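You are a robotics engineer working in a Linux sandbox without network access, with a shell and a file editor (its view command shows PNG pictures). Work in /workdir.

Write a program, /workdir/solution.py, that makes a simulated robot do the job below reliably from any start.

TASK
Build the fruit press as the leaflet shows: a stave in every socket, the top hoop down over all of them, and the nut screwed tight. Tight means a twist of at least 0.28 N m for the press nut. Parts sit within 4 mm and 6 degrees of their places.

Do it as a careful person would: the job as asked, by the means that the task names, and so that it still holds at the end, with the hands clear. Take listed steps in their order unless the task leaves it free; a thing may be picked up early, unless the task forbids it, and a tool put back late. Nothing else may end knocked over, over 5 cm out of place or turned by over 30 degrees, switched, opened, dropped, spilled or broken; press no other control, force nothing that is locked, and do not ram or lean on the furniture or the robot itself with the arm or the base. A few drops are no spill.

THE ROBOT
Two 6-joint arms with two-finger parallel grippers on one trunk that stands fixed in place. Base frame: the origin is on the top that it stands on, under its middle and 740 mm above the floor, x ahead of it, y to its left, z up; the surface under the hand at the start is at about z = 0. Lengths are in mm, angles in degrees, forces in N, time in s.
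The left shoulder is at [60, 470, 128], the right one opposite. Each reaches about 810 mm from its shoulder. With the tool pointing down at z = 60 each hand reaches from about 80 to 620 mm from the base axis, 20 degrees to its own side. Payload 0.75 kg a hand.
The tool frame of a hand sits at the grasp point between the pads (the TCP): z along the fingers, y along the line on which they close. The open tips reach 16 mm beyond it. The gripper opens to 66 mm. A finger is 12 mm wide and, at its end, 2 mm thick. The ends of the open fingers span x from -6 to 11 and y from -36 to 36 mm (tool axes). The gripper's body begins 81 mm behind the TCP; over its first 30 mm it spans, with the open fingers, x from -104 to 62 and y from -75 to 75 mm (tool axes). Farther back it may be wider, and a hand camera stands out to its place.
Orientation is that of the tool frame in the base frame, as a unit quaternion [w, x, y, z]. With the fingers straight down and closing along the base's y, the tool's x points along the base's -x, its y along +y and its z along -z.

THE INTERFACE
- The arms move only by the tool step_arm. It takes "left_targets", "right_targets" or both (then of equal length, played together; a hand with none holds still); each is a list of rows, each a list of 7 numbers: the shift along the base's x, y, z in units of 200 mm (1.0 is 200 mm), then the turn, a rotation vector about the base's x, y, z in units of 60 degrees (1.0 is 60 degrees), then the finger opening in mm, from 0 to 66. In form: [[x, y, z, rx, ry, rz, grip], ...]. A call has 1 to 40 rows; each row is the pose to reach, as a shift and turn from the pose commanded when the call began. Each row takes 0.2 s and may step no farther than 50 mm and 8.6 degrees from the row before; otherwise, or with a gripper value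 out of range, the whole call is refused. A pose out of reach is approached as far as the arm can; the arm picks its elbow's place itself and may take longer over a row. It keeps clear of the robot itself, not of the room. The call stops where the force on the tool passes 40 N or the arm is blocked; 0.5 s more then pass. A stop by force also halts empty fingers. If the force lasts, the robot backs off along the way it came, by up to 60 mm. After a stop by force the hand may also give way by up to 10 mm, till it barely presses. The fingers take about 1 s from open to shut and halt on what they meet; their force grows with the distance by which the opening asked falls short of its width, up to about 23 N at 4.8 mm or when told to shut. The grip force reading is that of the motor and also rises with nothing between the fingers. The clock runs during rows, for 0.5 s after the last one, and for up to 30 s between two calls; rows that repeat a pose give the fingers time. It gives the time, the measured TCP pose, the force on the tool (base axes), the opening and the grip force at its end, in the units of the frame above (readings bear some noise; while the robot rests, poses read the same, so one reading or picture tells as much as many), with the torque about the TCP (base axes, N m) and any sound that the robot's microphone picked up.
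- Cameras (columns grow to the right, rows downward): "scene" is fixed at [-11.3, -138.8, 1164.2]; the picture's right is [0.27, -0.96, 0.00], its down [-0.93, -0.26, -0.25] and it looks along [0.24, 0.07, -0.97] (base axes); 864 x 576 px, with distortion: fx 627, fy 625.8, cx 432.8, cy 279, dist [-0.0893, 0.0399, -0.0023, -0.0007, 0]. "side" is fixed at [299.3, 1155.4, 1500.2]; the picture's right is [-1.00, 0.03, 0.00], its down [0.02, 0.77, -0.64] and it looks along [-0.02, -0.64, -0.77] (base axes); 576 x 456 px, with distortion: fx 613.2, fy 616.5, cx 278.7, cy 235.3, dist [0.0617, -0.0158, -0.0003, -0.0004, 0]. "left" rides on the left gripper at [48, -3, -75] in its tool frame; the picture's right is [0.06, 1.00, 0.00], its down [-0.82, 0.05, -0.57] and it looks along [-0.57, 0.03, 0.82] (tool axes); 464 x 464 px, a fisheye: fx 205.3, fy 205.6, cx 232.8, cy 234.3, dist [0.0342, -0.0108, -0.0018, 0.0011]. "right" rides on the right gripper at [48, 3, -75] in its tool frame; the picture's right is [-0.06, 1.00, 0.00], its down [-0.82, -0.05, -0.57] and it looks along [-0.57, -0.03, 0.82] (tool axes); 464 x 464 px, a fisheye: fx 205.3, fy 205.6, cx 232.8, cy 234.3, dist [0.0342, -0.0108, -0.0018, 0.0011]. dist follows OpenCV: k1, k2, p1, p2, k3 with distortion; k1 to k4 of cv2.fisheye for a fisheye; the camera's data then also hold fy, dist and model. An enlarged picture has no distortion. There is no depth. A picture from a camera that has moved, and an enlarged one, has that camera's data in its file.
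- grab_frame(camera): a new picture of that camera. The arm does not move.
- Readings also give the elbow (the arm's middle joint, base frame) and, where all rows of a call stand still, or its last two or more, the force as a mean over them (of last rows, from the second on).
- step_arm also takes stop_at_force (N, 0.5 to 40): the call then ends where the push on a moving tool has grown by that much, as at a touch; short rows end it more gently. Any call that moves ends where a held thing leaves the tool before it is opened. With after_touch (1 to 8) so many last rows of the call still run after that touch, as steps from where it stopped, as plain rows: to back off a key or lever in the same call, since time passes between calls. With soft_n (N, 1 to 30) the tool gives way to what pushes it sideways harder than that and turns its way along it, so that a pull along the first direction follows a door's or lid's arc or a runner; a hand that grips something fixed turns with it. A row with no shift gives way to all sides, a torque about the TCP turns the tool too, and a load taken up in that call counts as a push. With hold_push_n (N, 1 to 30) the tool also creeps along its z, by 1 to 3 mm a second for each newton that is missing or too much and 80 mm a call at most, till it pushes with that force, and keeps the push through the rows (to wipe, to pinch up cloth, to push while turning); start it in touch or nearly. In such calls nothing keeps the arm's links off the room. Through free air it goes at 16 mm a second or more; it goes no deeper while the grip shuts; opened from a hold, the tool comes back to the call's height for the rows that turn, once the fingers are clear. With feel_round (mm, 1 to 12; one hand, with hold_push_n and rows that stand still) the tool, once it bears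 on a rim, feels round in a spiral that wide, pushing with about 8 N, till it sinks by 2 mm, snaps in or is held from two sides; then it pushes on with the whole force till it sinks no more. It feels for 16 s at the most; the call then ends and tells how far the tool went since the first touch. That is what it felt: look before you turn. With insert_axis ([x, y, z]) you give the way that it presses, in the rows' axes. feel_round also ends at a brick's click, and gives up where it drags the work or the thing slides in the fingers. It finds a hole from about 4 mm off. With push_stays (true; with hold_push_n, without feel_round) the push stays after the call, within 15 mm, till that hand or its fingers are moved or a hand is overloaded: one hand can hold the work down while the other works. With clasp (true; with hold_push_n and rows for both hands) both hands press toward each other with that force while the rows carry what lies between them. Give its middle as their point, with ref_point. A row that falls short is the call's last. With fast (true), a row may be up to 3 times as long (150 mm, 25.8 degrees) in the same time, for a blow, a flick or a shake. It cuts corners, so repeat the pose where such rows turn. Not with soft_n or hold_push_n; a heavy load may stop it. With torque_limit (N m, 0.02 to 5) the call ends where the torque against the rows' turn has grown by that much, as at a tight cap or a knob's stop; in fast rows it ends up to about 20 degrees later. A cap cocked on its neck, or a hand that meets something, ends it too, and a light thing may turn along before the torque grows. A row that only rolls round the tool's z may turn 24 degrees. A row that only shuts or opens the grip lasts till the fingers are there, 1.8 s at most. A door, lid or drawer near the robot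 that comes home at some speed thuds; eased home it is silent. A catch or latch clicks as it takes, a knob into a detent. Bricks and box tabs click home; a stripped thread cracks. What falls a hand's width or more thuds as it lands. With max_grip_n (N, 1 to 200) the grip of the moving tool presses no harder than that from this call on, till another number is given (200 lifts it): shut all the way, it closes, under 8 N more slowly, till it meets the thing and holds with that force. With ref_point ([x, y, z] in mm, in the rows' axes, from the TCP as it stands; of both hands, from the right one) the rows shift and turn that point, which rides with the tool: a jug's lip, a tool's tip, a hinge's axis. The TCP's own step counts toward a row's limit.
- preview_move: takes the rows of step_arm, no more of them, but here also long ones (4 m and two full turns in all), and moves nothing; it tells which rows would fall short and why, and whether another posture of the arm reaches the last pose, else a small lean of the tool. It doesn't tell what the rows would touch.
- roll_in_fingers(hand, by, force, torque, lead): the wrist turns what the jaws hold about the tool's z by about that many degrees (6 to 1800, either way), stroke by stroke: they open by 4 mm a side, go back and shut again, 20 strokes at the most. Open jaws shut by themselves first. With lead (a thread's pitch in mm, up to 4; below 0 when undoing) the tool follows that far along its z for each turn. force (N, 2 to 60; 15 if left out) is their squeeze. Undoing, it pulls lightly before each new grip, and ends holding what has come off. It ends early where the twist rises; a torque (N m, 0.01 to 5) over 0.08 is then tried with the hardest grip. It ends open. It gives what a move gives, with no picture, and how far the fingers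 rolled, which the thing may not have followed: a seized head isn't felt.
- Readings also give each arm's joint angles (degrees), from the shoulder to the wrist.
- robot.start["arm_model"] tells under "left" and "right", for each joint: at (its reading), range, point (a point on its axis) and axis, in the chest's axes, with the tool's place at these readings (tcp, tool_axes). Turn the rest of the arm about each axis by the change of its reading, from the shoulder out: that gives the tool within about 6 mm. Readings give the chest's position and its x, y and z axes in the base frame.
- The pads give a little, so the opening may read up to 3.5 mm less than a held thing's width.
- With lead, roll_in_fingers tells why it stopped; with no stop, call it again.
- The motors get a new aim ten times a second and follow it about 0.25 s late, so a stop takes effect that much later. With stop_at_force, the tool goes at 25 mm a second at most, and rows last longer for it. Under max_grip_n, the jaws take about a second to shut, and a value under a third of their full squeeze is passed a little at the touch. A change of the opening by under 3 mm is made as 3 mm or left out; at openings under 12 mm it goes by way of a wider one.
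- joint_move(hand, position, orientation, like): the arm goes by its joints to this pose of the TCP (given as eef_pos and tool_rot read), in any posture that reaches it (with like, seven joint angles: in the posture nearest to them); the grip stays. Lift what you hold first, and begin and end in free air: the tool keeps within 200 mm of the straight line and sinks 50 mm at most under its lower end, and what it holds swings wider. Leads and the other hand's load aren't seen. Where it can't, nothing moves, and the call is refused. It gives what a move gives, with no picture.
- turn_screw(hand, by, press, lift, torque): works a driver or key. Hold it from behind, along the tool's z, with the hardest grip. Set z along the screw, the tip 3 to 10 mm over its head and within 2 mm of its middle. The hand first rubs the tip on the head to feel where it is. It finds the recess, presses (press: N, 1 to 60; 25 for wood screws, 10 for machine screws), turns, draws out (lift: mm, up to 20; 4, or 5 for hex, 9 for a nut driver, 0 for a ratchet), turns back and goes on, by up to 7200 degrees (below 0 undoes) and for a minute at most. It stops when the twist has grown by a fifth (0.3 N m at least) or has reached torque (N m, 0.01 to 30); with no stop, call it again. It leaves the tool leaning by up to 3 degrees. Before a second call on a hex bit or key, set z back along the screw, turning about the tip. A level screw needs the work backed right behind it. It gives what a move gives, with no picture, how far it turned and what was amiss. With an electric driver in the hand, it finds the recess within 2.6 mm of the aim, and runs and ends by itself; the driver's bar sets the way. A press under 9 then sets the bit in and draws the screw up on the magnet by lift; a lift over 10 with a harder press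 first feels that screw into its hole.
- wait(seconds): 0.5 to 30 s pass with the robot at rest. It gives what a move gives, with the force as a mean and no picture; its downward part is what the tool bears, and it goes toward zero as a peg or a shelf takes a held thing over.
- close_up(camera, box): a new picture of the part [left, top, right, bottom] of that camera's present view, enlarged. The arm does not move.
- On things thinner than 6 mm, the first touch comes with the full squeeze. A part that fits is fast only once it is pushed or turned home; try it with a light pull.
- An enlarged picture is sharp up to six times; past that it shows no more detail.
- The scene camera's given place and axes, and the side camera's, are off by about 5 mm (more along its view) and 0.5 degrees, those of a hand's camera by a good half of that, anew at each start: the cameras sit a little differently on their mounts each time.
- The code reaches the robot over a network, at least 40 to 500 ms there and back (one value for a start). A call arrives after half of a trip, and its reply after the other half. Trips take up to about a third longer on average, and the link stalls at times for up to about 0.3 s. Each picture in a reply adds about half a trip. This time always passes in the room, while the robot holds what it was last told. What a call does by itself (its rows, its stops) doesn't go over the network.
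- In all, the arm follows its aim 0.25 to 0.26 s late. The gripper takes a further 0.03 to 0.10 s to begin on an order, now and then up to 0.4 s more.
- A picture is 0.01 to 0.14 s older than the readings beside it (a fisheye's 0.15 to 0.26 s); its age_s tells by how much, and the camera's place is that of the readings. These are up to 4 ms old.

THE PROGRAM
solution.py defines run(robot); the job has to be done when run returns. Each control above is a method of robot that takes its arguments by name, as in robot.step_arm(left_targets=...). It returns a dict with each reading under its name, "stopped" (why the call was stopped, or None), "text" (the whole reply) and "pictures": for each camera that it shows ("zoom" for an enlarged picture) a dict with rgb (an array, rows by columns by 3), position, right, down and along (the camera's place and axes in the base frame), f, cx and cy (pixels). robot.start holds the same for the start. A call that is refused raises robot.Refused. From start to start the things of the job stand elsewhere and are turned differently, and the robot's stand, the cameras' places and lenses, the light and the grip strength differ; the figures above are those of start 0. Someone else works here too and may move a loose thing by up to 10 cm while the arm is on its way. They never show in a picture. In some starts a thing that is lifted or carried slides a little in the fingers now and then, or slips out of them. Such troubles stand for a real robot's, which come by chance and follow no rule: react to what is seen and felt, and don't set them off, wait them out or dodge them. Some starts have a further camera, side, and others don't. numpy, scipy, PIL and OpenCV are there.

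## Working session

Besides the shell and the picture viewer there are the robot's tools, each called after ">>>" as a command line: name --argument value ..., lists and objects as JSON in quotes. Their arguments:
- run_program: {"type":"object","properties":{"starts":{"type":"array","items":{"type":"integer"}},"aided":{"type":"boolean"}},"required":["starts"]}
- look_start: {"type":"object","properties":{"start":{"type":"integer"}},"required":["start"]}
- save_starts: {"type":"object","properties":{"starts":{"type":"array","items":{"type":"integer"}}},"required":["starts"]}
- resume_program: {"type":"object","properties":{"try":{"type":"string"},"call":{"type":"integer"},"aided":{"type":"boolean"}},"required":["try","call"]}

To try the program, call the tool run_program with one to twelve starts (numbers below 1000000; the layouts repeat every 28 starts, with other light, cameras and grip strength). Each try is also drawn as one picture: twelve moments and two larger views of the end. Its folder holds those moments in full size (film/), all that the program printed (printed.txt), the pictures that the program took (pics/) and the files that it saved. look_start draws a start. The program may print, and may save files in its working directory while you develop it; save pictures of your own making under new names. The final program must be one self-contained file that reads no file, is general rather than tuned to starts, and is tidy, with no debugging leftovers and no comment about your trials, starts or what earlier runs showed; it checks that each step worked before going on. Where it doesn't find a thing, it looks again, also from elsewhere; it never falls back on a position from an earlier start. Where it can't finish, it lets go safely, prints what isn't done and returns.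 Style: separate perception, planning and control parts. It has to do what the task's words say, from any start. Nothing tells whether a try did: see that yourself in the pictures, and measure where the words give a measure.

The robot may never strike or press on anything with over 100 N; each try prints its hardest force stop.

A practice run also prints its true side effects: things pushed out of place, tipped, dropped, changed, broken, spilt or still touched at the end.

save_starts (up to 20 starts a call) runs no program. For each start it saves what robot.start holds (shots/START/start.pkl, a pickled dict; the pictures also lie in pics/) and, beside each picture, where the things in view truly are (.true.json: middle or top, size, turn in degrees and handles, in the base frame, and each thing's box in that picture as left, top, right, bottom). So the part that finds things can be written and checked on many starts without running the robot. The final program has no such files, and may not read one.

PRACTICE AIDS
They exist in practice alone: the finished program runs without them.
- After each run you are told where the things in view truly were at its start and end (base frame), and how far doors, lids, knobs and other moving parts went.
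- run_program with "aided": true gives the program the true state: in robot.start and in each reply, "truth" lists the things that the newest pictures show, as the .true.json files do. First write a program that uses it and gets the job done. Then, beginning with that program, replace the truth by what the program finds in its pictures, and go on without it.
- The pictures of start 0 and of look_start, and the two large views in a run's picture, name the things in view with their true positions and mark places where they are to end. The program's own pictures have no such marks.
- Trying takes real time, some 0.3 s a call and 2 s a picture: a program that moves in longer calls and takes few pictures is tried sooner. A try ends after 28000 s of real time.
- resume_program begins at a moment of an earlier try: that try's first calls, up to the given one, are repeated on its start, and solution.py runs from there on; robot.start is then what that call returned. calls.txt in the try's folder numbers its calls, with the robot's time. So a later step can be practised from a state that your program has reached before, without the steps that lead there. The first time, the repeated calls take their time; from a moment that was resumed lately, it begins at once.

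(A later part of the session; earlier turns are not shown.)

```bash
cd /workdir; sed -n 1430,1898p solution.py
```

```text
class Thing:
    """A thing with its pose, if that is known, and the seat that it is at, if any."""

    def __init__(self, kind, seat=None):
        self.kind, self.seat = kind, seat
        self.pose = self.last_pose = None
        self.fitted = self.handled = False
        self.misses = 0

    @property
    def is_astray(self):
        """Whether it has fallen over, or onto something."""
        return not self.seat and not (is_upright(self.pose) and self.pose[2, 3] < 12)

    def guises(self, T):
        """The poses that a glimpse of it at T leaves open.  A rack is easily taken to be a slot off."""
        if self.kind not in (RACK, EMPTY_RACK):
            return [T]
        if self.last_pose is not None and self.pose is None:
            T = max(turned(T, 180), key=lambda U: U[:3, 0] @ self.last_pose[:3, 0])
        return [T @ upright(x, 0) for x in (0, RACK_SLOTS[1], RACK_SLOTS[3])]


class Seat:
    """A place for a part on the press or a rack, or else on the table.  From the height entry on, its way down is guided."""

    def __init__(self, kind, base, offset, entry=0.0):
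        self.kind, self.base, self.offset = kind, base, offset
        self.depth = entry - offset[2, 3]
        self.on_spindle = entry == SPINDLE_TOP
        self.period = 0 if kind is NUT or not base else kind.period

    @property
    def pose(self):
        return self.base.pose @ self.offset if self.base else self.offset

    @property
    def poses(self):
        """The poses in which a part may be left here."""
        if self.base or is_upright(self.offset):
            return turned(self.pose, self.period)
        return [nudged(T, (0, 0, yaw, 0, 0, 0), self.kind.middle(T))
                for T in turned(self.offset, self.kind.period or 360) for yaw in (0, 180)]

    def misfit(self, T):
        """How far a pose is off this seat: above 1 it does not sit properly."""
        off = inverse(self.pose) @ T
        yaw = wrap(yaw_of(off), self.period) if self.period else 0
        side = norm(self.kind.middle(off)[:2])
        return max(side / 4, off[2, 3] / 4.5, lean_of(off) / (4.5 if self.kind is STAVE else 3), abs(yaw) / 3.5)

    def holds(self, T):
        """Whether a part at this pose has passed the entry."""
        off = inverse(self.pose) @ T
        return norm(off[:2, 3]) < 5 and -15 < off[2, 3] < max(self.depth - 5, 4) and lean_of(off) < 15


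def leaflet_steps(press):
    """The seats, step by step."""
    def seat(kind, z, entry=SPINDLE_TOP, yaw=0.0, radius=0.0):
        return Seat(kind, press, upright(0, 0, z, yaw) @ upright(radius, 0), entry)

    staves = [seat(STAVE, FLOOR, SOCKET_TOP + 2, 36 * k, STAVE_CIRCLE) for k in range(-2, 8)]
    return [[seat(STRAINER, FLOOR)], [seat(LOWER_HOOP, 62, COLLAR_TOP + 1)], staves[:5], staves[5:],
            [seat(TOP_HOOP, 134.5, FLOOR + STAVE_LENGTH)], [seat(PLATE, 55)], [seat(BLOCK, 80, yaw=90)], [seat(BLOCK, 119)],
            [seat(WASHER, 158)], [seat(NUT, THREAD_START)]]


class World:
    """What is known of the things on the table."""

    def __init__(self, arms):
        self.arms = arms
        self.fixed = fixtures(arms[0].linkage.shoulder)
        self.things = [Thing(kind) for kind in STOCK]
        self.press = self.things[0]
        self.steps = leaflet_steps(self.press)
        self.seats = [seat for step in self.steps for seat in step]
        self.mishaps = collections.Counter()

    def other(self, arm):
        return self.arms[arm is self.arms[0]]

    def place(self, thing, T):
        """Notes where a thing stands.  A rack that is newly found brings its staves."""
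        if thing.kind is RACK:
            thing.kind = EMPTY_RACK
            for x in RACK_SLOTS:
                self.seats.append(Seat(STAVE, thing, upright(x, 0, RACK_FLOOR), RACK_TOP))
                self.things.append(Thing(STAVE, self.seats[-1]))
        for rider in self.riders(thing):
            rider.pose = T @ (rider.seat.offset if rider.pose is None else inverse(thing.pose) @ rider.pose)
        thing.pose = T

    def place_fallen(self, thing, T):
        """Notes where a part has come to rest: in a seat, or else on top of what bears it."""
        T = thing.kind.righted(T)
        thing.seat = next((seat for seat in self.vacant(thing.kind) if seat.holds(T)), None)
        points, obstacles = carry(T, part_skin(thing.kind)), self.obstacles(thing)
        rise = next((rise for rise in range(9) if thing.seat or clearance(points + UP * rise, obstacles) > -1), 0)
        thing.pose = shifted(T, UP * rise)

    def lose(self, thing):
        """Forgets where a thing is, along with what it carries."""
        for other in [thing, *self.riders(thing)]:
            other.last_pose, other.pose = other.pose, None
        thing.seat = None

    def riders(self, base):
        return [thing for thing in self.things if thing.seat and thing.seat.base is base]

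    def missing(self, *kinds):
        return [thing for thing in self.things if thing.pose is None and not thing.seat and thing.kind in kinds]

    def appearance(self, thing):
        """The kind that a thing looks like: a rack shows with the staves that it holds."""
        if thing.kind is not EMPTY_RACK:
            return thing.kind
        return rack_with(tuple(sorted(stave.seat.offset[0, 3] for stave in self.riders(thing))))

    def outline(self, thing):
        """The shape by which a thing shows in a picture, and what may hide it."""
        staves = [rider for rider in self.riders(thing) if rider.kind is STAVE and (rider.fitted or thing is not self.press)]
        if staves and thing is self.press:
            return press_shape(tuple(yaw_of(stave.seat.offset) for stave in staves)), self.obstacles(thing, *staves)
        return self.appearance(thing).shape, self.obstacles(thing, *staves)

    def known(self, *without):
        return [thing for thing in self.things if thing.pose is not None and thing not in without]

    def standing(self, *without):
        return [(thing.kind.shape, thing.pose) for thing in self.known(*without)]

    def obstacles(self, *without):
        return self.fixed + self.standing(*without)

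    def has_room(self, kind, T):
        """Whether a thing could stand there beside those that are known."""
        taken = [(footprint(thing.kind), thing.pose) for thing in self.known() if is_upright(thing.pose)]
        return clearance(carry(T, np.r_[thinned(part_skin(kind), 200), [UP]]), self.fixed + taken) > -8

    def could_lie(self, kind, T):
        """Whether a lost part could be at this pose: borne by something, and not sunk into it."""
        points, obstacles = carry(T, part_skin(kind)), self.obstacles()
        gaps = np.min([shape.gap(carry(inverse(U) @ T, kind.shape.core)) for shape, U in obstacles], axis=0)
        is_borne = -12 < points[:, 2].min() and min(points[:, 2].min(), clearance(points, obstacles)) < 12
        return is_borne and np.median(gaps) > -1.5

    def is_blocked(self, seat, *without):
        """Whether a fallen part lies in the way down to a seat."""
        way = [carry(seat.pose, part_skin(seat.kind)) + UP * rise for rise in np.arange(0, max(seat.depth, 0) + 30, 5)]
        strays = [(thing.kind.shape, thing.pose) for thing in self.known(*without) if thing.is_astray]
        return clearance(np.concatenate(way), strays) < 1

    def occupant(self, seat):
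        return next((thing for thing in self.things if thing.seat is seat), None)

    def filled(self, seat):
        return any(thing.seat is seat and thing.fitted for thing in self.things)

    def vacant(self, kind):
        return [seat for seat in self.seats if seat.kind is kind and seat.base.pose is not None and not self.occupant(seat)]


class Stance:
    """One way to have a part in the hand at some place: its pose, turned as suits the arm, and how far short the hand stops."""

    def __init__(self, cost=np.inf, T=None, drop=0.0):
        self.cost, self.pose, self.drop = cost, T, drop


def strain(arm, T):
    """How awkward a tool pose is for the arm.  A sharply bent elbow or the hand's broad end may meet the shoulder."""
    q = arm.calibration.joints(T) if T[2, 2] < -0.3 or T[2, 3] > 300 else None
    room = arm.linkage.room(q)
    if room < 3:
        return np.inf
    crowding = max(0, q[2] - 152) / 2 + max(0, 130 - norm(carry(T, BROAD_END) - arm.linkage.shoulder).min()) / 5
    return 20 / room + crowding + (q[3] / 50) ** 2 + (q[5] / 100) ** 2


def best_stance(arm, poses, G, rise, opening, obstacles, drops=(0,), checks=(0,)):
    """The easiest stance with the tool at G in a part at one of the poses, from which it can go straight up by rise.

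    The hand has to be clear there, and so far off it as the checks tell.
    """
    strains = [strain(arm, T @ G) for T in poses]
    strains = [max(low, strain(arm, shifted(T @ G, UP * rise))) if low < np.inf else low for low, T in zip(strains, poses)]
    points, best = hand_skin(opening), Stance()
    for i in np.argsort(strains):
        for drop in drops:
            if strains[i] + drop / 25 >= best.cost:
                break
            T = shifted(poses[i] @ G, UP * drop)
            postures = [arm.calibration.joints(shifted(T, way_off(T) * distance)) for distance in checks]
            gap = min(0 if q is None else arm_clearance(arm, q, points, obstacles) for q in postures)
            cost = strains[i] + drop / 25 + max(0, 7 - gap) ** 2 / 8
            if gap > 1.5 and cost < best.cost:
                best = Stance(cost, poses[i], drop)
    return best


def takings(world, thing, T, choice=GRASPS):
    """For each arm and grasp with which a part can be taken from the pose T, the stance to do it in."""
    obstacles, poses, checks = world.obstacles(thing), thing.kind.alike(T), (0,) if thing.seat else (0, 20, 45)
    stances = {(arm, grasp): best_stance(arm, poses, grasp.tool, 35, grasp.gape, obstacles, checks=checks)
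               for arm in world.arms for grasp in choice[thing.kind]}
    return {way: stance for way, stance in stances.items() if stance.cost < np.inf}


def ease(world, thing, T):
    """What it costs at the least to take a part from the pose T in a way in which it can be fitted."""
    return min([np.inf] + [stance.cost for stance in takings(world, thing, T).values()])


def leaving(arm, seat, G, opening, obstacles, poses=None):
    """The stance in which to leave a part at a seat.  Along a guide it may slide the last of the way by itself."""
    drops = np.arange(0, max(min(seat.depth - 9, 75), 5) + 1, 6 if seat.depth > 30 else 2.5) if seat.base else (0,)
    return best_stance(arm, poses or seat.poses, G, max(35, seat.depth + 10), opening, obstacles, drops)


def leavings(world, seat, *without):
    """A function that gives, for an arm and a grasp, the stance in which to leave a part at a seat."""
    obstacles = world.obstacles(world.occupant(seat), *without)
    if world.is_blocked(seat, *without):
        return lambda arm, grasp: Stance()
    return functools.cache(lambda arm, grasp: leaving(arm, seat, grasp.tool, grasp.release, obstacles))


def way_out(world, arm):
    """The level shift that brings the load out from under what overhangs it."""
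    def room(shift):
        return min(clearance(points + shift + UP * 6, obstacles), 5)

    points = np.r_[carry(arm.load_pose, part_skin(arm.load.kind)), carry(arm.tool, hand_skin(arm.width))]
    obstacles = world.obstacles()
    shifts, snug = np.concatenate([np.zeros((1, 3))] + [circle(length, 0) for length in (12, 24, 36, 48)]), room(0) - 2
    return next(shift for shift in sorted(shifts, key=lambda shift: norm(shift) / 12 - room(shift))
                if all(room(shift * share) > snug for share in (0.2, 0.4, 0.6, 0.8)))


def best_overlook(world, kind, T):
    """The arm and posture from which a thing at the pose T shows best."""
    point, obstacles, options = kind.middle(T), world.obstacles(), []
    for arm, tilt, roll, side in itertools.product(world.arms, (0, 25), (0, 80, -80), (0, 20, -20)):
        with contextlib.suppress(Setback):
            q = overlook(arm, point, tilt, roll, side)
            if arm_clearance(arm, q, hand_skin(66), obstacles) > 15:
                shown = len(visible_edges(arm.outlook(arm.calibration.tool(q)), kind.shape, T, obstacles)[0])
                options.append((shown - 5 * strain(arm, arm.calibration.tool(q)) - abs(side) / 2, arm, q))
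    if not options:
        raise Setback(f"no hand can get over the {kind.name}")
    return max(options, key=lambda option: option[0])[1:]


def vantage(world, arm, T):
    """The tool pose near T from which the press and the top of its spindle show best past the hand and its load."""
    def worth(U):
        view, top = arm.outlook(U), carry(world.press.pose, circle(9, SPINDLE_TOP))
        clear = (view.shows(view.pixels(top), 15) & ~view.hidden(top)).mean()
        return len(visible_edges(view, PRESS.shape, world.press.pose, world.standing(world.press))[0]) + 600 * clear

    ahead = unit(T[:3, 0] * (1, 1, 0))
    shifts = [-ahead * a + np.cross(ahead, UP) * b for a in (0, 25, 40, 55) for b in (-50, -25, 0, 25, 50)]
    return shifted(T, max(shifts, key=lambda shift: worth(shifted(T, shift)) - 3 * norm(shift)))


class Move:
    """The cheapest way to carry a thing to a seat with one arm and one grasp."""

    def __init__(self, world, thing, seat, takes, leaves):
        self.thing, self.seat, self.cost = thing, seat, np.inf
        costs = {way: take.cost + way[1].cost + 2 * world.mishaps[way] for way, take in takes.items()}
        for way in sorted(costs, key=costs.get):
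            if costs[way] < self.cost and costs[way] + leaves(*way).cost < self.cost:
                self.arm, self.grasp = way
                self.cost, self.take, self.leave = costs[way] + leaves(*way).cost, takes[way], leaves(*way)


def table_seats(world, thing, R, arms):
    """Free places on the table for a part that is turned by R; those that these arms reach best."""
    kind, obstacles = thing.kind, world.obstacles(thing)
    radius, middle = kind.shape.bounds[1], R @ kind.shape.bounds[0]
    offset = np.r_[-middle[:2], -(part_skin(kind) @ R[2]).min()]
    probe = np.r_[circle(radius, 12, 24), circle(radius / 2, 12)]
    spots = sorted(table_grid(*WORK_AREA, 30).reshape(-1, 3),
                   key=lambda spot: sum(abs(norm((spot - arm.linkage.shoulder)[:2]) - 380) ** 3 for arm in arms))
    free = (spot for spot in spots if clearance(spot + probe, obstacles) > 19.9)
    return [Seat(kind, None, upright(*spot, yaw) @ pose(offset, R))
            for spot in itertools.islice(free, 0, 12, 2) for yaw in range(0, 1 if is_upright(R) else 180, 36)]


def relay(world, thing, seat, takes, leaves):
    """The first of the cheapest two moves that bring a thing to a seat by way of another place, and their cost."""
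    ends = [min(takes, key=lambda way: takes[way].cost),
            min(itertools.product(world.arms, GRASPS[thing.kind]), key=lambda way: leaves(*way).cost)]
    options = [(None, np.inf)]
    for station in world.vacant(STAVE) if thing.kind is STAVE else table_seats(world, thing, np.eye(3), [arm for arm, _ in ends]):
        first = Move(world, thing, station, takes, leavings(world, station, thing))
        if station is not seat and first.cost < np.inf:
            second = Move(world, thing, seat, takings(world, thing, first.leave.pose), leaves)
            options.append((first, first.cost + second.cost + RELAY_COST / 2))
    return min(options, key=lambda option: option[1])


def rescue(world, thing):
    """The move that lays a fallen part on the bare table, if possible so that it is then easy to take, and its cost."""
    takes, best = takings(world, thing, thing.pose, PINCHES), (None, np.inf)
    for (rank, R), arm in itertools.product(enumerate(thing.kind.rests), world.arms):
        own = {way: take for way, take in takes.items() if way[0] is arm}
        for station in table_seats(world, thing, R, [arm]) if own else ():
            move = Move(world, thing, station, own, leavings(world, station, thing))
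            if move.cost + RELAY_COST * (0.5 + rank) < best[1] and norm((station.pose - thing.pose)[:3, 3]) > 60:
                onward = min(ease(world, thing, move.leave.pose), 3 * RELAY_COST)
                best = min(best, (move, move.cost + RELAY_COST * (0.5 + rank) + onward), key=lambda option: option[1])
    passed = [(swap, swap.cost + RELAY_COST * 1.5) for swap in swaps(world, thing, takes)] if len(thing.kind.flips) == 1 else []
    return min([best] + passed, key=lambda option: option[1])


class Swap:
    """A move that takes a part and passes it to the other hand, which holds it from its top."""

    def __init__(self, cost, thing, way, take):
        self.cost, self.thing, self.take = cost, thing, take
        self.arm, self.grasp = way


def meeting(world, giver, kind, G, width):
    """How a part that is held with the tool at G is best passed on: the cost, the giver's posture, the other's grasp and stance."""
    taker = world.other(giver)
    facing = heading(taker.linkage.shoulder - giver.linkage.shoulder)
    poses = [pose(point, about_z(facing + yaw) @ about_y(90 + pitch) @ about_z(spin))
             for point in MEETING_POINTS for yaw in (-25, 0, 25) for pitch in (-25, 0, 25) for spin in range(0, 360, 30)]
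    strains = {i: strain(giver, T @ G) for i, T in enumerate(poses)}
    best = np.inf, None, None, None
    for i in sorted(strains, key=strains.get)[:40]:
        if strains[i] >= best[0]:
            break
        q = giver.calibration.joints(poses[i] @ G)
        obstacles = world.obstacles() + arm_solids(giver, q, width + 10)
        for grasp in GRASPS[kind]:
            stance = best_stance(taker, turned(poses[i], kind.period or 30), grasp.tool, 0, grasp.gape, obstacles, checks=(0, 30))
            if strains[i] + grasp.cost + stance.cost < best[0]:
                best = strains[i] + grasp.cost + stance.cost, q, grasp, stance
    return best


def swaps(world, thing, takes):
    costs = {way: take.cost + way[1].cost + 2 * world.mishaps[way] for way, take in takes.items()}
    for arm, grasp in sorted(costs, key=costs.get)[:6]:
        if meeting(world, arm, thing.kind, grasp.tool, grasp.width)[0] < np.inf:
            yield Swap(costs[arm, grasp], thing, (arm, grasp), takes[arm, grasp])
            return


class Shove:
    """A move along the table: the tool comes to G in the thing's frame with the fingers agape, shuts them and goes by the shift."""

    def __init__(self, arm, thing, G, gape, shift):
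        self.arm, self.thing, self.G, self.gape, self.shift = arm, thing, G, gape, shift
        self.way = arm, gape, heading(shift) // 20


def slanted(asides):
    return [about_z(aside) @ about_y(-28) @ about_z(roll) @ FINGERS_DOWN for aside in asides for roll in range(0, 360, 30)]


def pushes(thing, line):
    """Tool poses, in a part's frame, with shut fingers 12 mm behind it on a line through its middle."""
    points = carry(inverse(line) @ thing.pose, part_skin(thing.kind))
    met = points[(np.abs(points[:, 1]) < 6) & (points[:, 2] > 4), 0]
    return [inverse(thing.pose) @ line @ pose((met.min() - 12, 0, max(5.0, points[:, 2].max() / 3)) - R @ (PAD[0], 0, 16), R)
            for R in slanted((-55, -30, 0, 30, 55)) if len(met)]


def tows(thing, line):
    """Tool poses, in the nut's frame, with the pads round the knob of the wing that leads along a line."""
    knob = np.array([43 * np.sign(thing.pose[:3, 0] @ line[:3, 0]), 0, 16])
    return [pose(knob - R @ PAD, R) for R in slanted(range(0, 360, 30)) if abs(R[0, 1]) < 0.55]


def outlets(world, thing):
    """Ways in which a part can slide to where it can be taken: the cost, the yaw from its long side, the line and the length."""
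    obstacles, body = world.obstacles(thing), carry(thing.pose, part_skin(thing.kind))
    middle, snug = body.mean(0), min(4.0, clearance(body, obstacles)) - 1
    long_side = heading(np.linalg.eigh(np.cov(body[:, :2].T))[1][:, 1])
    for yaw, length in itertools.product(range(0, 360, 15), (55, 85, 115)):
        line = upright(*middle[:2], 0, long_side + yaw)
        shift = line[:3, 0] * length
        if (all(low < value < high for value, (low, high) in zip(middle + shift, SAFE_AREA))
                and all(clearance(body + shift * share, obstacles) > snug for share in (0.2, 0.4, 0.6, 0.8, 1))
                and (onward := ease(world, thing, shifted(thing.pose, shift))) < RELAY_COST):
            yield onward + length / 100, yaw, line, length


def best_shove(world, thing):
    """The cheapest push or tow that brings a part from where it cannot be taken to where it can, and its cost."""
    options, best = [], (None, np.inf)
    for cost, yaw, line, length in outlets(world, thing):
        if thing.kind is NUT and not thing.is_astray:
            options += [(cost, G, 34, line[:3, 0] * length) for G in tows(thing, line)]
        if not thing.kind.period or abs(wrap(yaw, 90)) < 20:
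            options += [(cost + 3, G, 0, line[:3, 0] * (length + 12)) for G in pushes(thing, line)]
    for (cost, G, gape, shift), arm in itertools.product(sorted(options, key=lambda option: option[0]), world.arms):
        shove = Shove(arm, thing, G, gape, shift)
        cost += 2 * world.mishaps[shove.way]
        for share in (0, 0.35, 0.7, 1):
            if cost + 2 * (1 - share) < best[1]:
                obstacles, checks = (world.obstacles(thing), (0,)) if share else (world.obstacles(), (0, 25, 50))
                cost += best_stance(arm, [shifted(thing.pose, shift * share)], G, 35, gape, obstacles, checks=checks).cost
            else:
                cost = np.inf
        best = min(best, (shove, cost), key=lambda option: option[1])
    return best


def loose(world, seats):
    """The parts that could fill these seats, by groups: what sits badly in one of them or has fallen goes first."""
    things = [thing for thing in world.known() if thing.kind is seats[0].kind and not thing.fitted]
    misfits = [thing for thing in things if thing.seat in seats]
    groups = [[thing] for thing in things if thing.is_astray] + [[thing for thing in things if not thing.is_astray]]
    return [misfits] if misfits else [group for group in groups if group]


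def direct_move(world, seat, takes, leaves):
    return min((Move(world, thing, seat, takes[thing], leaves) for thing in takes), key=lambda move: move.cost)


def hardest(world, seats):
    """The seat to fill next: the hardest, while there is most choice of parts and of places to hand them over."""
    takes = {thing: takings(world, thing, thing.pose) for group in loose(world, seats) for thing in group if len(seats) > 1}
    return max(seats, key=lambda seat: direct_move(world, seat, takes, leavings(world, seat)).cost) if takes else seats[0]


def moves_toward(world, seat, things):
    """Moves that bring one of the things to the seat or else make that possible, each with its cost in all."""
    takes = {thing: takings(world, thing, thing.pose) for thing in things}
    leaves = leavings(world, seat, *[thing for thing in things if thing.is_astray])
    move = direct_move(world, seat, takes, leaves)
    options = [(move, move.cost)]
    if move.cost > RELAY_COST:
        thing = min(takes, key=lambda thing: min([np.inf] + [take.cost + way[1].cost for way, take in takes[thing].items()]))
        if takes[thing]:
            options.append(relay(world, thing, seat, takes[thing], leaves))
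        if thing.is_astray and min(cost for _, cost in options) > 2.5 * RELAY_COST:
            options.append(rescue(world, thing))
    return options


def next_move(world, seat):
    """What to do next toward filling the seat.  A part is shoved only if taking it keeps failing, or none can be taken."""
    def shoves(things):
        return ([best_shove(world, thing)] for thing in things if not thing.seat)

    groups = loose(world, [seat])
    things = [thing for group in groups for thing in group]
    for options in itertools.chain(shoves(thing for thing in things if thing.misses >= 3),
                                   (moves_toward(world, seat, group) for group in groups), shoves(things)):
        move, cost = min(options, key=lambda option: option[1], default=(None, np.inf))
        if cost < np.inf:
            return move
    raise Impasse(f"no arm can bring a {seat.kind.name} to its place" if groups else f"no {seat.kind.name} is to be seen")


# =============================================================================
# Control: one arm
# =============================================================================
```

```bash
cd /workdir; sed -n 1898,2250p solution.py; sed -n 2350,2604p solution.py
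```

```text
class Arm:
    """One arm: its readings, its commanded posture and the play between the two.

    Friction lets each joint rest anywhere in a band round its command.  The
    band's middle and half width are tracked, and every move commands a joint
    beyond its goal by just that much.
    """

    STILL = np.array([0.02, 0.03, 0.03, 0.04, 0.04, 0.1])
    SCATTER = np.array([0.08, 0.15, 0.22, 0.1, 0.1, 0.15])

    def __init__(self, robot, hand):
        self.robot, self.hand = robot, hand
        start = robot.start
        self.linkage = Linkage(np.add(start["arm_model"][hand]["point"][1], start["chest position"]))
        self.keep_outs = keep_outs(self.linkage.shoulder)
        self.read(start)
        self.fisheye = View(start["pictures"][hand])
        self.given_mount = inverse(self.reading) @ self.fisheye.camera
        self.calibration = Calibration(self.linkage, self.given_mount)
        self.command, self.opening, self.in_step = self.linkage.joints(self.reading), 66.0, False
        self.play = np.zeros((6, 2))
        self.doubt = np.tile(np.diag([0.2, 0.12]) ** 2, (6, 1, 1))
        self.stopped = None
        self.load = self.grasp = self.in_hand = None

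    def read(self, reply):
        w, x, y, z = reply[self.hand + "_tool_rot"]
        self.reading = pose(reply[self.hand + "_eef_pos"], Rotation.from_quat([x, y, z, w]).as_matrix())
        q = np.array(reply[self.hand + "_joint angles"], float)[[0, 1, 3, 4, 5, 6]]
        q *= [-1, 1, 1, -1, 1, -1] if self.hand == "left" else 1
        weights = np.r_[[1 / 0.06] * 3, [1 / 0.08] * 3]
        misfit = step_between(self.linkage.tool(q), self.reading, self.reading[:3, 3])
        rows = np.r_[self.linkage.jacobian(q) * weights[:, None], np.eye(6) / 0.04]
        self.q = q + np.linalg.lstsq(rows, np.r_[misfit * weights, np.zeros(6)], rcond=None)[0]
        self.width = reply[self.hand + "_grip_width"]
        self.twist = abs(np.dot(reply[self.hand + "_ft_torque"], self.reading[:3, 2]))
        self.reply = reply

    @property
    def tool(self):
        return self.calibration.tool(self.q)

    @property
    def load_pose(self):
        return self.tool @ self.in_hand

    @property
    def burden(self):
        """What it holds, as a list of (shape, pose) pairs."""
        return [(self.load.kind.shape, self.load_pose)] if self.load else []

    @property
    def is_holding(self):
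        return max(self.grasp.width - 4.5, 0.5) < self.width < self.grasp.width + 3.5

    def could_hold(self, T):
        """Whether the pads would lie flat on the load if that were at the pose T."""
        G = self.grasp.tool
        step = step_between(G, inverse(T) @ self.tool, carry(G, PAD))
        return norm(np.cross(step[:3], G[:3, 1])) < 12 and abs(step[3:] @ G[:3, 1]) < 4.5

    def tool_for(self, T, z):
        """The tool pose that has the load over the pose T at the height z."""
        return shifted(T, UP * (z - T[2, 3])) @ inverse(self.in_hand)

    def outlook(self, T):
        """The view, for planning, that the hand's camera would have with the tool at T."""
        self.fisheye.camera = T @ self.calibration.mount()
        self.fisheye.screens = [(finger_shape(self.width), T)] + ([(self.load.kind.shape, T @ self.in_hand)] if self.load else [])
        return self.fisheye

    def look(self, points=None):
        """A picture of the hand's camera, enlarged on the points if there are any."""
        if points is None:
            view = camera_view(self.robot, self.hand)
        else:
            view = View(self.robot.close_up(camera=self.hand, box=self.outlook(self.tool).box_round(points))["pictures"]["zoom"])
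        misfit = step_between(self.linkage.tool(self.q), view.camera @ inverse(self.given_mount), self.linkage.tool(self.q)[:3, 3])
        self.q = self.q + np.linalg.solve(self.linkage.jacobian(self.q), misfit)
        view.camera = self.tool @ self.calibration.mount()
        view.screens = [(finger_shape(self.width), self.tool)]
        return view

    def band(self, q):
        """Middle and half width of the range in which reading minus command comes to rest."""
        load = loads(q)
        middle = np.array([0, 0, 0.25, 0, 0.1, 0]) + np.array([0, 2.07, 0, 0.6, 0.36, 0]) * load
        half = np.array([0.14, 0.46 + 1.13 * abs(load[1]), 0.4, 0.12, 0.23, 0.24])
        return middle + self.play[:, 0], np.maximum(half + self.play[:, 1], 0.3 * half)

    def send(self, commands, **options):
        """Plays joint commands as rows, with more put in where they are too far apart."""
        rows = [q for a, b in zip([self.command, *commands], commands) for q in self.linkage.rows_between(a, b)]
        self.stopped = None
        while rows and not self.stopped:
            origin = self.linkage.tool(self.command)
            steps = [step_between(origin, self.linkage.tool(q), origin[:3, 3]) for q in rows[:40]]
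            targets = [[*map(float, step[3:] / 200), *map(float, step[:3] / 60), float(self.opening)] for step in steps]
            try:
                reply = self.robot.step_arm(**{self.hand + "_targets": targets}, **options)
            except self.robot.Refused as refusal:
                raise Setback(f"a move was refused: {refusal}") from refusal
            self.read(reply)
            self.command, rows = rows[len(steps) - 1], rows[40:]
            self.stopped = reply["stopped"] or ("out of reach" if "out of reach" in reply["text"] else None)
        if self.stopped:
            self.command, self.in_step = self.q - self.band(self.q)[0], False
        return not self.stopped

    def follow(self, path, free=True, rest=1):
        """Moves through postures.  In free air the outcome corrects the friction bands, and a stop is a setback."""
        commands, command, last, way = [], self.command, self.q, np.zeros(6)
        for q in path:
            moves = np.abs(q - last) > self.STILL
            way, last = np.where(moves, np.sign(q - last), way), np.where(moves, q, last)
            middle, half = self.band(last)
            if not commands and len(path) > 1:
                commands.append(np.where(moves, self.q - middle + 0.7 * way * half, command))
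            command = np.where(way != 0, last - middle + way * half, command)
            commands.append(command.clip(JOINT_LOW + [2, 2, 12, 2, 2, 2], JOINT_HIGH - 2))
        before = self.q
        if not self.send(commands + commands[-1:] * rest) and free:
            raise Setback(f"the {self.hand} arm was stopped: {self.stopped}")
        if free:
            self.learn(way, min(np.abs(self.q - before).max(), 40))

    def learn(self, way, travel):
        self.doubt += np.diag([0.02 + 0.002 * travel, 0.005 + 0.001 * travel]) ** 2
        middle, half = self.band(self.q)
        for j in np.flatnonzero(way):
            sight = np.array([1.0, -way[j]])
            gain = self.doubt[j] @ sight / (sight @ self.doubt[j] @ sight + (0.8 * self.SCATTER[j]) ** 2)
            self.play[j] += gain * (self.q[j] - self.command[j] - middle[j] + way[j] * half[j])
            self.doubt[j] -= np.outer(gain, sight @ self.doubt[j])

    def fall_in_step(self):
        """Makes the commanded posture known again, by a joint move on the spot."""
        T = self.linkage.tool(self.command)
        x, y, z, w = Rotation.from_matrix(T[:3, :3]).as_quat()
        with contextlib.suppress(self.robot.Refused):
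            self.read(self.robot.joint_move(hand=self.hand, position=[float(v) for v in T[:3, 3]],
                                            orientation=[float(v) for v in (w, x, y, z)],
                                            like=self.reply[self.hand + "_joint angles"]))
            self.in_step = True

    def slide(self, T, pace=6.0, **options):
        """Moves the tool along a straight line, pace mm a row."""
        start = self.tool
        step = step_between(start, T, start[:3, 3])
        count = int(max(norm(step[3:]) / pace, norm(step[:3]) / 4)) + 1
        path = [self.calibration.joints(blend(start, T, (i + 1) / count)) for i in range(count)]
        if any(q is None for q in path):
            raise Setback("a pose is out of reach")
        self.follow(path, **options)

    def trim(self, T, point, side, height=2.0, angle=1.0, along=UP):
        """Brings a point of the tool within side, height (taken along a direction) and angle of its place.

        Every joint that is moved lands a little off, so only those move that are worth it.
        """
        weights = np.eye(6) / angle
        weights[3:, 3:] = np.eye(3) / side + np.outer(along, along) * (1 / height - 1 / side)
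        for _ in range(5):
            pivot = carry(self.tool, point)
            miss = weights @ step_between(self.tool, T, pivot)
            if norm(miss) < 1:
                return
            slopes = weights @ self.linkage.jacobian(self.q, carry(self.linkage.tool(self.q), point))
            choices = []
            for used in list(itertools.product((0, 1), repeat=6))[1:]:
                part = slopes * used
                change = np.linalg.solve(part.T @ part + 0.01 * np.eye(6), part.T @ miss)
                left = np.sum((miss - part @ change) ** 2)
                choices.append((left + 0.35 * np.sum((part * self.SCATTER) ** 2), tuple(change)))
            self.follow([self.q + min(choices)[1]])

    def grip(self, opening):
        """Sets the fingers' opening with the arm at ease, pushing on nothing."""
        self.doubt[1:3, 0, 0] += 0.15 ** 2
        self.opening = opening
        self.send([self.q - self.band(self.q)[0]] * 2)

    def roll(self, angle, **options):
        """Rolls the tool on by an angle, gently; False if it was stopped."""
        shares = np.linspace(0, 1, int(abs(angle) / 6) + 2)[1:]
        return self.send([self.command + np.eye(6)[5] * angle * share for share in [*shares, 1]], **options)


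# =============================================================================
# Control: getting about and looking
# =============================================================================

PARKED = np.array([0.0, -55.0, 120.0, 0.0, 110.0, 0.0])
TABLE = (-60, 760), (-780, 780)
LOOKOUTS = [np.array([x, y * side, 90.0]) for x, y in ((260, 520), (170, 110), (220, 320), (420, 120), (420, 380))
            for side in (1, -1)]


class Rig:
    """Both arms with their cameras.  One arm works at a time, while the other is folded away."""

    def __init__(self, robot):
        self.robot = robot
        self.arms = [Arm(robot, "left"), Arm(robot, "right")]
        self.world = World(self.arms)
        self.scene_error = None

    def nearest(self, point):
        return min(self.arms, key=lambda arm: norm(point - arm.linkage.shoulder))

    def go(self, arm, q):
        """Goes to a posture by a free way.  If there is none, or it is stopped, it gets clear for the next try."""
        points, point, other = hand_skin(arm.width), PAD, self.world.other(arm)
        if arm.load:
            points, point = np.r_[points, carry(arm.in_hand, part_skin(arm.load.kind))], arm.in_hand[:3, 3]
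        obstacles = self.world.obstacles() + arm_solids(other, other.q, other.width) + other.burden
        try:
            arm.follow(route(arm, q, points, point, obstacles), rest=2)
        except Setback:
            arm.slide(shifted(arm.tool, way_clear(arm, points, obstacles)), free=False)
            raise
        if not arm.in_step:
            arm.fall_in_step()

    def park(self, arm):
        if np.abs(arm.q - PARKED).max() > 5:
            self.go(arm, PARKED)

    def travel(self, arm, q):
        self.park(self.world.other(arm))
        self.go(arm, q)

    def hover(self, arm, T, point):
        """Travels to a tool pose, leaning back about a point of the tool if the reach asks for it."""
        self.travel(arm, leaning(arm, T, carry(T, point))[0])

    def see_fingers(self, arm):
        """Measures where the camera sits against the fingertips."""
        arm.grip(44)
        view = arm.look(carry(arm.tool, [(3, -30, 16), (3, 30, 16), (15, -40, -15), (15, 40, -15)]))
        view.screens = []
        fit = measure(view, finger_shape(arm.width), arm.tool, (0.4, 0.4, 0.4, 3, 3, 3), pivot=carry(arm.tool, (0, 0, 16)))
        if fit.support > SEEN:
            arm.calibration.seat = inverse(fit.pose) @ view.camera
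        arm.grip(66)

    def see_press(self, arm):
        """Takes the arm's bearings from the press, if it is seen."""
        press, view = self.world.press, arm.look()
        shape, others = self.world.outline(press)
        pivot, spread = carry(press.pose, (0, 0, 60)), np.array([0.4, 0.4, 0.4, 2.2, 2.2, 2.2])
        if arm.calibration.is_made:
            fit = measure(view, shape, press.pose, spread, others + arm.burden, pivot)
            if fit.support < SURE:
                wide = measure(view, shape, press.pose, 3 * spread, others + arm.burden, pivot)
                fit = wide if wide.support > fit.support + 0.07 else fit
        else:
            fit = seek_press(view, press.pose, others)
        if fit.support > SEEN:
            arm.calibration.add_sighting(arm.q, press.pose @ inverse(fit.pose) @ view.camera, fit.information, pivot)
        return fit.support > SEEN

    def calibrate(self, arm):
        """Looks at the press from four postures, unless that has been done."""
        if arm.calibration.is_made:
            return
        self.see_fingers(arm)
        for tilt, roll, side in ((15, 0, 0), (20, 80, 12), (35, -10, 0), (15, -80, -12), (25, 40, -8), (5, -40, 8), (0, 0, 0)):
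            self.travel(arm, overlook(arm, carry(self.world.press.pose, (0, 0, 50)), tilt, roll, side))
            if self.see_press(arm) and arm.calibration.is_made:
                return
        raise Setback(f"the {arm.hand} hand's camera does not see the press")

    def see(self, arm, shape, starts, spread, others=(), pivot=None, is_likely=lambda fit: True, enough=SURE):
        """The pose of a shape near one of the starts, or None.  In doubt it looks again, three times as widely."""
        best = Fit(None, SEEN)
        for spread in (np.array(spread), 3 * np.array(spread)):
            view = arm.look(carry(starts[0], shape.frame(2 * spread[3])))
            for start in starts:
                fit = measure(view, shape, start, spread, others, pivot)
                best = fit if fit.support > best.support and fit.count > 40 and is_likely(fit) else best
                if best.support > enough:
                    return best.pose
            if best.support > SURE:
                break
        return best.pose

    def see_load(self, arm):
        """Measures how the part sits in the fingers, in which it may have swung."""
        kind, others = arm.load.kind, self.world.standing()
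        if path := unveiling(arm, others):
            arm.follow(path, free=False)
        pivot, taken = carry(arm.tool, PAD), arm.tool @ inverse(arm.grasp.tool)
        swung = [nudged(taken, np.r_[arm.tool[:3, 1] * angle, 0, 0, 0], pivot) for angle in (0, 15, -15, 30, -30, 50, -50)]
        for starts in ([arm.load_pose], swung) if arm.is_holding else ():
            spread = kind.spread(arm.load_pose, 3, 2, 1.5, 1.5)
            T = self.see(arm, kind.shape, starts, spread, others, pivot, lambda fit: arm.could_hold(fit.pose))
            if T is not None:
                arm.in_hand = inverse(arm.tool) @ T
                return
        raise Setback(f"the {kind.name} is not seen in the hand")

    def locate(self, arm, thing, lean, side, height=3.0):
        """Measures a thing's pose anew.  One that is not seen is lost, unless it is on the spindle or hidden from here."""
        def is_likely(fit):
            is_sunk = carry(fit.pose, shape.corners)[:, 2].min() < (thing.seat.pose[2, 3] if thing.seat else 0) - 20
            return not is_sunk and (fit.support > PROVEN or not differs(thing.pose, fit.pose, 12, 2 * side + 5))

        shape, others = self.world.outline(thing)
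        spread = thing.kind.spread(thing.pose, lean, max(1.5, side / 2), side, height)
        may_be_turned = thing.kind in (BLOCK, NUT) and not thing.seat and not thing.is_astray
        starts = turned(thing.pose, 30)[:6] if may_be_turned else thing.guises(thing.pose)
        T = self.see(arm, shape, starts, spread, others + arm.burden, None, is_likely, CERTAIN if len(starts) > 1 else SURE)
        if T is None:
            is_hidden = len(visible_edges(arm.outlook(arm.tool), shape, thing.pose, others)[0]) < 70
            if not is_hidden and not (thing.seat and thing.seat.on_spindle):
                self.world.lose(thing)
            raise Setback(f"the {thing.kind.name} is not seen where it should be")
        self.world.place(thing, T)

    def scene(self):
        """The scene camera's view with both arms folded away."""
        for arm in self.arms:
            self.park(arm)
        view = camera_view(self.robot, "scene")
        if self.scene_error is None:
            self.scene_error = misplacement(view, [arm.linkage.shoulder for arm in self.arms])
        view.camera = self.scene_error @ view.camera
        return view

    def view_from(self, arm, q, point):
        """The view of a hand's camera in a posture, lined up with the press or rack that is near the point."""
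        self.travel(arm, q)
        arm.grip(66)
        view = arm.look()
        bases = [thing for thing in self.world.known() if thing.kind in (PRESS, EMPTY_RACK)]
        for base in sorted(bases, key=lambda base: norm(base.pose[:3, 3] - point))[:1]:
            shape, others = self.world.outline(base)
            fit = measure(view, shape, base.pose, (0.7, 0.7, 1, 4, 4, 3), others, base.kind.middle(base.pose))
            if fit.support > SEEN and norm(base.pose[:3, 3] - point) < 250:
                view.camera = base.pose @ inverse(fit.pose) @ view.camera
        return view

    def glance(self, point):
        """The view of the nearer hand's camera over a point."""
        arm = self.nearest(point)
        if self.world.press.pose is not None:
            self.calibrate(arm)
        return self.view_from(arm, overlook(arm, point * (1, 1, 0) + UP * 90), point)


# =============================================================================

class Handler(Finder):
    """Carries out moves, and checks each part of them."""

    def close_in(self, arm, thing, G):
        """Brings the tool from 50 mm off to the pose G in a thing's frame, measuring the thing on the way."""
        planned = thing.pose @ G
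        self.locate(arm, thing, 3 if thing.is_astray else 1.5 if thing.handled else 0.5, 2.5 if thing.seat else 8)
        if differs(planned, thing.pose @ G, 12, 18):
            raise Setback(f"the {thing.kind.name} has moved")
        arm.slide(shifted(thing.pose @ G, way_off(planned) * 22), 14, rest=0)
        arm.slide(shifted(thing.pose @ G, way_off(planned) * 2), 7)
        self.locate(arm, thing, 1 if thing.is_astray else 0.5, 1.5, 1.5)
        if differs(arm.tool, thing.pose @ G, 8, 10):
            raise Setback(f"the fingers did not get to the {thing.kind.name}")
        arm.trim(thing.pose @ G, PAD, 1.4, 1.5, 2)

    def approach(self, arm, thing, G, opening):
        """Brings the tool down to the pose G in a thing's frame."""
        self.hover(arm, shifted(thing.pose @ G, way_off(thing.pose @ G) * 50), PAD)
        arm.grip(opening)
        if thing.seat and thing.seat.base.kind is EMPTY_RACK:
            planned = thing.pose
            self.locate(arm, thing.seat.base, 0.5, 8)
            if differs(planned, thing.pose, 10, 28):
                self.world.lose(thing.seat.base)
                raise Setback("the rack has moved")
        self.close_in(arm, thing, G)

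    def shove(self, shove):
        arm = shove.arm
        self.world.mishaps[shove.way] += 1
        shove.thing.misses = 0
        self.approach(arm, shove.thing, shove.G, shove.gape)
        self.world.lose(shove.thing)
        start = arm.tool
        arm.grip(0)
        try:
            arm.slide(shifted(start, shove.shift), 4, free=False)
        finally:
            arm.grip(shove.gape)
        if not shove.gape:
            arm.slide(shifted(start, UP * 8), 10, free=False)
        arm.slide(shifted(arm.tool, way_off(start) * 50), 10)

    def grab(self, arm, thing, grasp, turn_over):
        """Shuts the fingers on a part, and takes it for the arm's load."""
        arm.grasp, arm.in_hand = grasp, inverse(arm.tool) @ thing.pose @ turn_over
        arm.in_hand[1, 3] -= carry(arm.in_hand, carry(grasp.tool, PAD))[1]
        arm.grip(0)
        thing.handled = True
        if not arm.is_holding:
            arm.grip(grasp.gape)
            raise Setback(f"the {thing.kind.name} was missed")
        self.world.lose(thing)
        arm.load = thing

    def take(self, move):
        arm, thing, is_loose = move.arm, move.thing, not move.thing.seat
        turn_over = inverse(thing.pose) @ move.take.pose
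        thing.misses += 1
        self.approach(arm, thing, turn_over @ move.grasp.tool, move.grasp.gape)
        self.grab(arm, thing, move.grasp, turn_over)
        thing.misses = 0
        if is_loose and (shift := way_out(self.world, arm)).any():
            arm.slide(shifted(arm.tool, shift + UP * 4), 5, free=False)
        arm.slide(shifted(arm.tool, UP * 32), 6)
        self.see_load(arm)

    def pass_on(self, giver):
        """Passes the load to the other hand, which takes it from its top."""
        thing, taker = giver.load, self.world.other(giver)
        cost, q, grasp, stance = meeting(self.world, giver, thing.kind, inverse(giver.in_hand), giver.width)
        if cost == np.inf:
            raise Setback(f"the hands cannot meet at the {thing.kind.name}")
        turn_over = inverse(giver.calibration.tool(q) @ giver.in_hand) @ stance.pose
        taker.grip(grasp.gape)
        self.travel(giver, q)
        self.see_load(giver)
        T = giver.load_pose @ turn_over @ grasp.tool
        self.go(taker, leaning(taker, shifted(T, way_off(T) * 50), T[:3, 3])[0])
        try:
            thing.pose = giver.load_pose
            self.close_in(taker, thing, turn_over @ grasp.tool)
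            self.grab(taker, thing, grasp, turn_over)
            giver.load = None
            giver.grip(giver.grasp.release)
            giver.slide(shifted(giver.tool, -20 * giver.tool[:3, 2]), 5, free=False)
        finally:
            thing.pose = None
            for arm in (giver, taker):
                arm.slide(shifted(arm.tool, -40 * arm.tool[:3, 2]), 8, free=False)
        self.see_load(taker)

    def stance_as_held(self, arm, seat, T):
        """The stance for leaving the load at the pose T of a seat, as it now sits in the fingers."""
        stance = leaving(arm, seat, inverse(arm.in_hand), arm.grasp.release, self.world.obstacles(), [T])
        if stance.cost == np.inf:
            raise Setback(f"the {seat.kind.name} has slid in the fingers")
        return stance

    @staticmethod
    def peck(arm, seat, T):
        """Lines the load up just over its entry and lowers it by the shoulder alone, which keeps it in line."""
        entry, point = T[2, 3] + seat.depth, arm.in_hand[:3, 3]
        q = arm.calibration.joints(arm.tool_for(T, entry))
        if q is None:
            raise Setback("a pose is out of reach")
        way = arm.linkage.jacobian(q, carry(arm.linkage.tool(q), point))[3:, 1]
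        down = np.eye(6)[1] / -way[2]
        ready = arm.calibration.tool(q - 6.5 * down)
        arm.slide(ready, free=False)
        arm.trim(ready, point, 0.4 if seat.on_spindle else 0.7, 3, 1.2, unit(way))
        depth = arm.load_pose[2, 3] - max(entry - 11, T[2, 3])
        arm.follow([arm.q + down * depth * share for share in (0.25, 0.5, 0.75, 1)], free=False)
        return seat.depth < 8 or arm.load_pose[2, 3] < entry - 5

    def insert(self, arm, seat, stance):
        """Gets the load past the seat's entry, trying round the place where that is seen.  Gives the stance as it is then."""
        turn_over = inverse(seat.pose) @ stance.pose
        entry = seat.pose[2, 3] + seat.depth
        for ring in np.array([1, -1, 1.6]) * (1.3 if seat.on_spindle else 2.0):
            if seat.on_spindle:
                above = vantage(self.world, arm, arm.tool_for(seat.pose @ turn_over, entry + 26))
            else:
                above = arm.tool_for(seat.pose @ turn_over, entry + (30 if seat.kind is STAVE else 20))
            self.hover(arm, above, arm.in_hand[:3, 3])
            self.see_load(arm)
            if seat.base is not self.world.press:
                self.locate(arm, seat.base, 0.5, 4)
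            elif not self.see_press(arm):
                raise Setback("the press is not seen")
            stance = Stance(stance.cost, seat.pose @ turn_over, stance.drop)
            arm.slide(arm.tool_for(stance.pose, entry + (24 if seat.kind is STAVE else 16)), 15)
            for offset in [np.zeros(3), *circle(ring, 0, 3)]:
                if differs(arm.grasp.tool, inverse(arm.in_hand), 4, 4):
                    stance = self.stance_as_held(arm, seat, stance.pose)
                if self.peck(arm, seat, shifted(stance.pose, offset)):
                    return stance
                arm.slide(shifted(arm.tool, UP * 10), free=False)
                self.see_load(arm)
        raise Setback(f"the {seat.kind.name} does not go in")

    def release(self, arm, T, seat=None):
        """Opens the fingers, takes the part to be at the pose T and lifts the hand off it."""
        thing, arm.load = arm.load, None
        thing.pose, thing.seat = T, seat
        arm.grip(arm.grasp.release)
        arm.slide(shifted(arm.tool, way_off(arm.tool) * 24), 6)

    def leave(self, arm, seat, stance):
        """Leaves the load at a seat and sees how it sits."""
        thing = arm.load
        if seat.base:
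            stance = self.insert(arm, seat, stance)
        else:
            self.hover(arm, arm.tool_for(stance.pose, stance.pose[2, 3] + 25), arm.in_hand[:3, 3])
        height = stance.pose[2, 3] + (stance.drop or (-1.5 if seat.base else -3))
        arm.slide(arm.tool_for(stance.pose, height), 8, free=False)
        if not arm.is_holding:
            raise Setback(f"the {thing.kind.name} has slipped out of the fingers")
        if seat.base and arm.load_pose[2, 3] > height + 12:
            raise Setback(f"the {thing.kind.name} sticks on its way down")
        self.release(arm, stance.pose, seat if seat.base else None)
        self.locate(arm, thing, 1.5, 1.5 if seat.base else 4, 5)

    def put_down(self, arm):
        """Frees the hand of its load: in a rack if it can, else on the table, else where it is."""
        thing, world = arm.load, self.world
        arm.grip(0)
        thing.last_pose, place = arm.load_pose, arm.load_pose[:3, 3]
        seats = [seat for seat in world.vacant(STAVE) if thing.kind is STAVE and seat.base is not world.press]
        seats = sorted(itertools.filterfalse(world.is_blocked, seats), key=lambda seat: norm(seat.pose[:3, 3] - place))[:4]
        for R in (*thing.kind.rests, arm.load_pose[:3, :3]):
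            seats += table_seats(world, thing, R, [arm])
        for seat in seats:
            if not arm.load or not arm.is_holding:
                break
            stance = leaving(arm, seat, inverse(arm.in_hand), arm.grasp.release, world.obstacles())
            if stance.cost < np.inf:
                with contextlib.suppress(*TROUBLES):
                    self.leave(arm, seat, stance)
        if arm.load:
            thing.last_pose, arm.load = arm.load_pose, None
            arm.grip(arm.grasp.release)

    def free_hands(self):
        for arm in self.arms:
            if arm.load:
                self.put_down(arm)


# =============================================================================
# Control: the job
# =============================================================================

TIGHT = 0.7


class Builder(Handler):
    """Works through the leaflet's steps."""

    def __init__(self, robot):
        super().__init__(robot)
        self.doubts, self.is_tight = [], False

    def inspect(self, seat):
        """Looks from above at a part that is at a seat, to see whether it sits properly."""
        thing, arm = self.world.occupant(seat), self.nearest(seat.pose[:3, 3])
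        self.travel(arm, overlook(arm, seat.pose[:3, 3] * (1, 1, 0) + UP * 45, 10))
        arm.grip(66)
        self.see_press(arm)
        self.locate(arm, thing, 1.5, 2, 5)
        thing.fitted = seat.misfit(thing.pose) < 1

    def advance(self, seat):
        """Takes the next step toward filling a seat."""
        world = self.world
        self.find(world.missing(seat.kind, *((RACK, EMPTY_RACK) if seat.kind is STAVE else ())))
        if world.occupant(seat):
            self.inspect(seat)
            if world.filled(seat):
                return
        move = next_move(world, seat)
        if isinstance(move, Shove):
            return self.shove(move)
        try:
            self.take(move)
            if isinstance(move, Swap):
                self.pass_on(move.arm)
                return self.free_hands()
            self.leave(move.arm, move.seat, move.leave)
        except Setback:
            if move.arm.load or move.thing.pose is not None:
                world.mishaps[move.arm, move.grasp] += 1
            raise
        move.thing.fitted = move.seat is seat and seat.misfit(move.thing.pose) < 1

    def persist(self, action, is_done, tries):
        """Repeats an action till it has done its work.  After a setback it frees the hands and looks the table over."""
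        while tries > 0:
            tries -= 1
            try:
                action()
            except TROUBLES as setback:
                print(f"Setback: {setback}")
                tries -= 4 * isinstance(setback, Impasse)
                self.free_hands()
                with contextlib.suppress(*TROUBLES):
                    self.review()
            if is_done():
                return True
        return False
```

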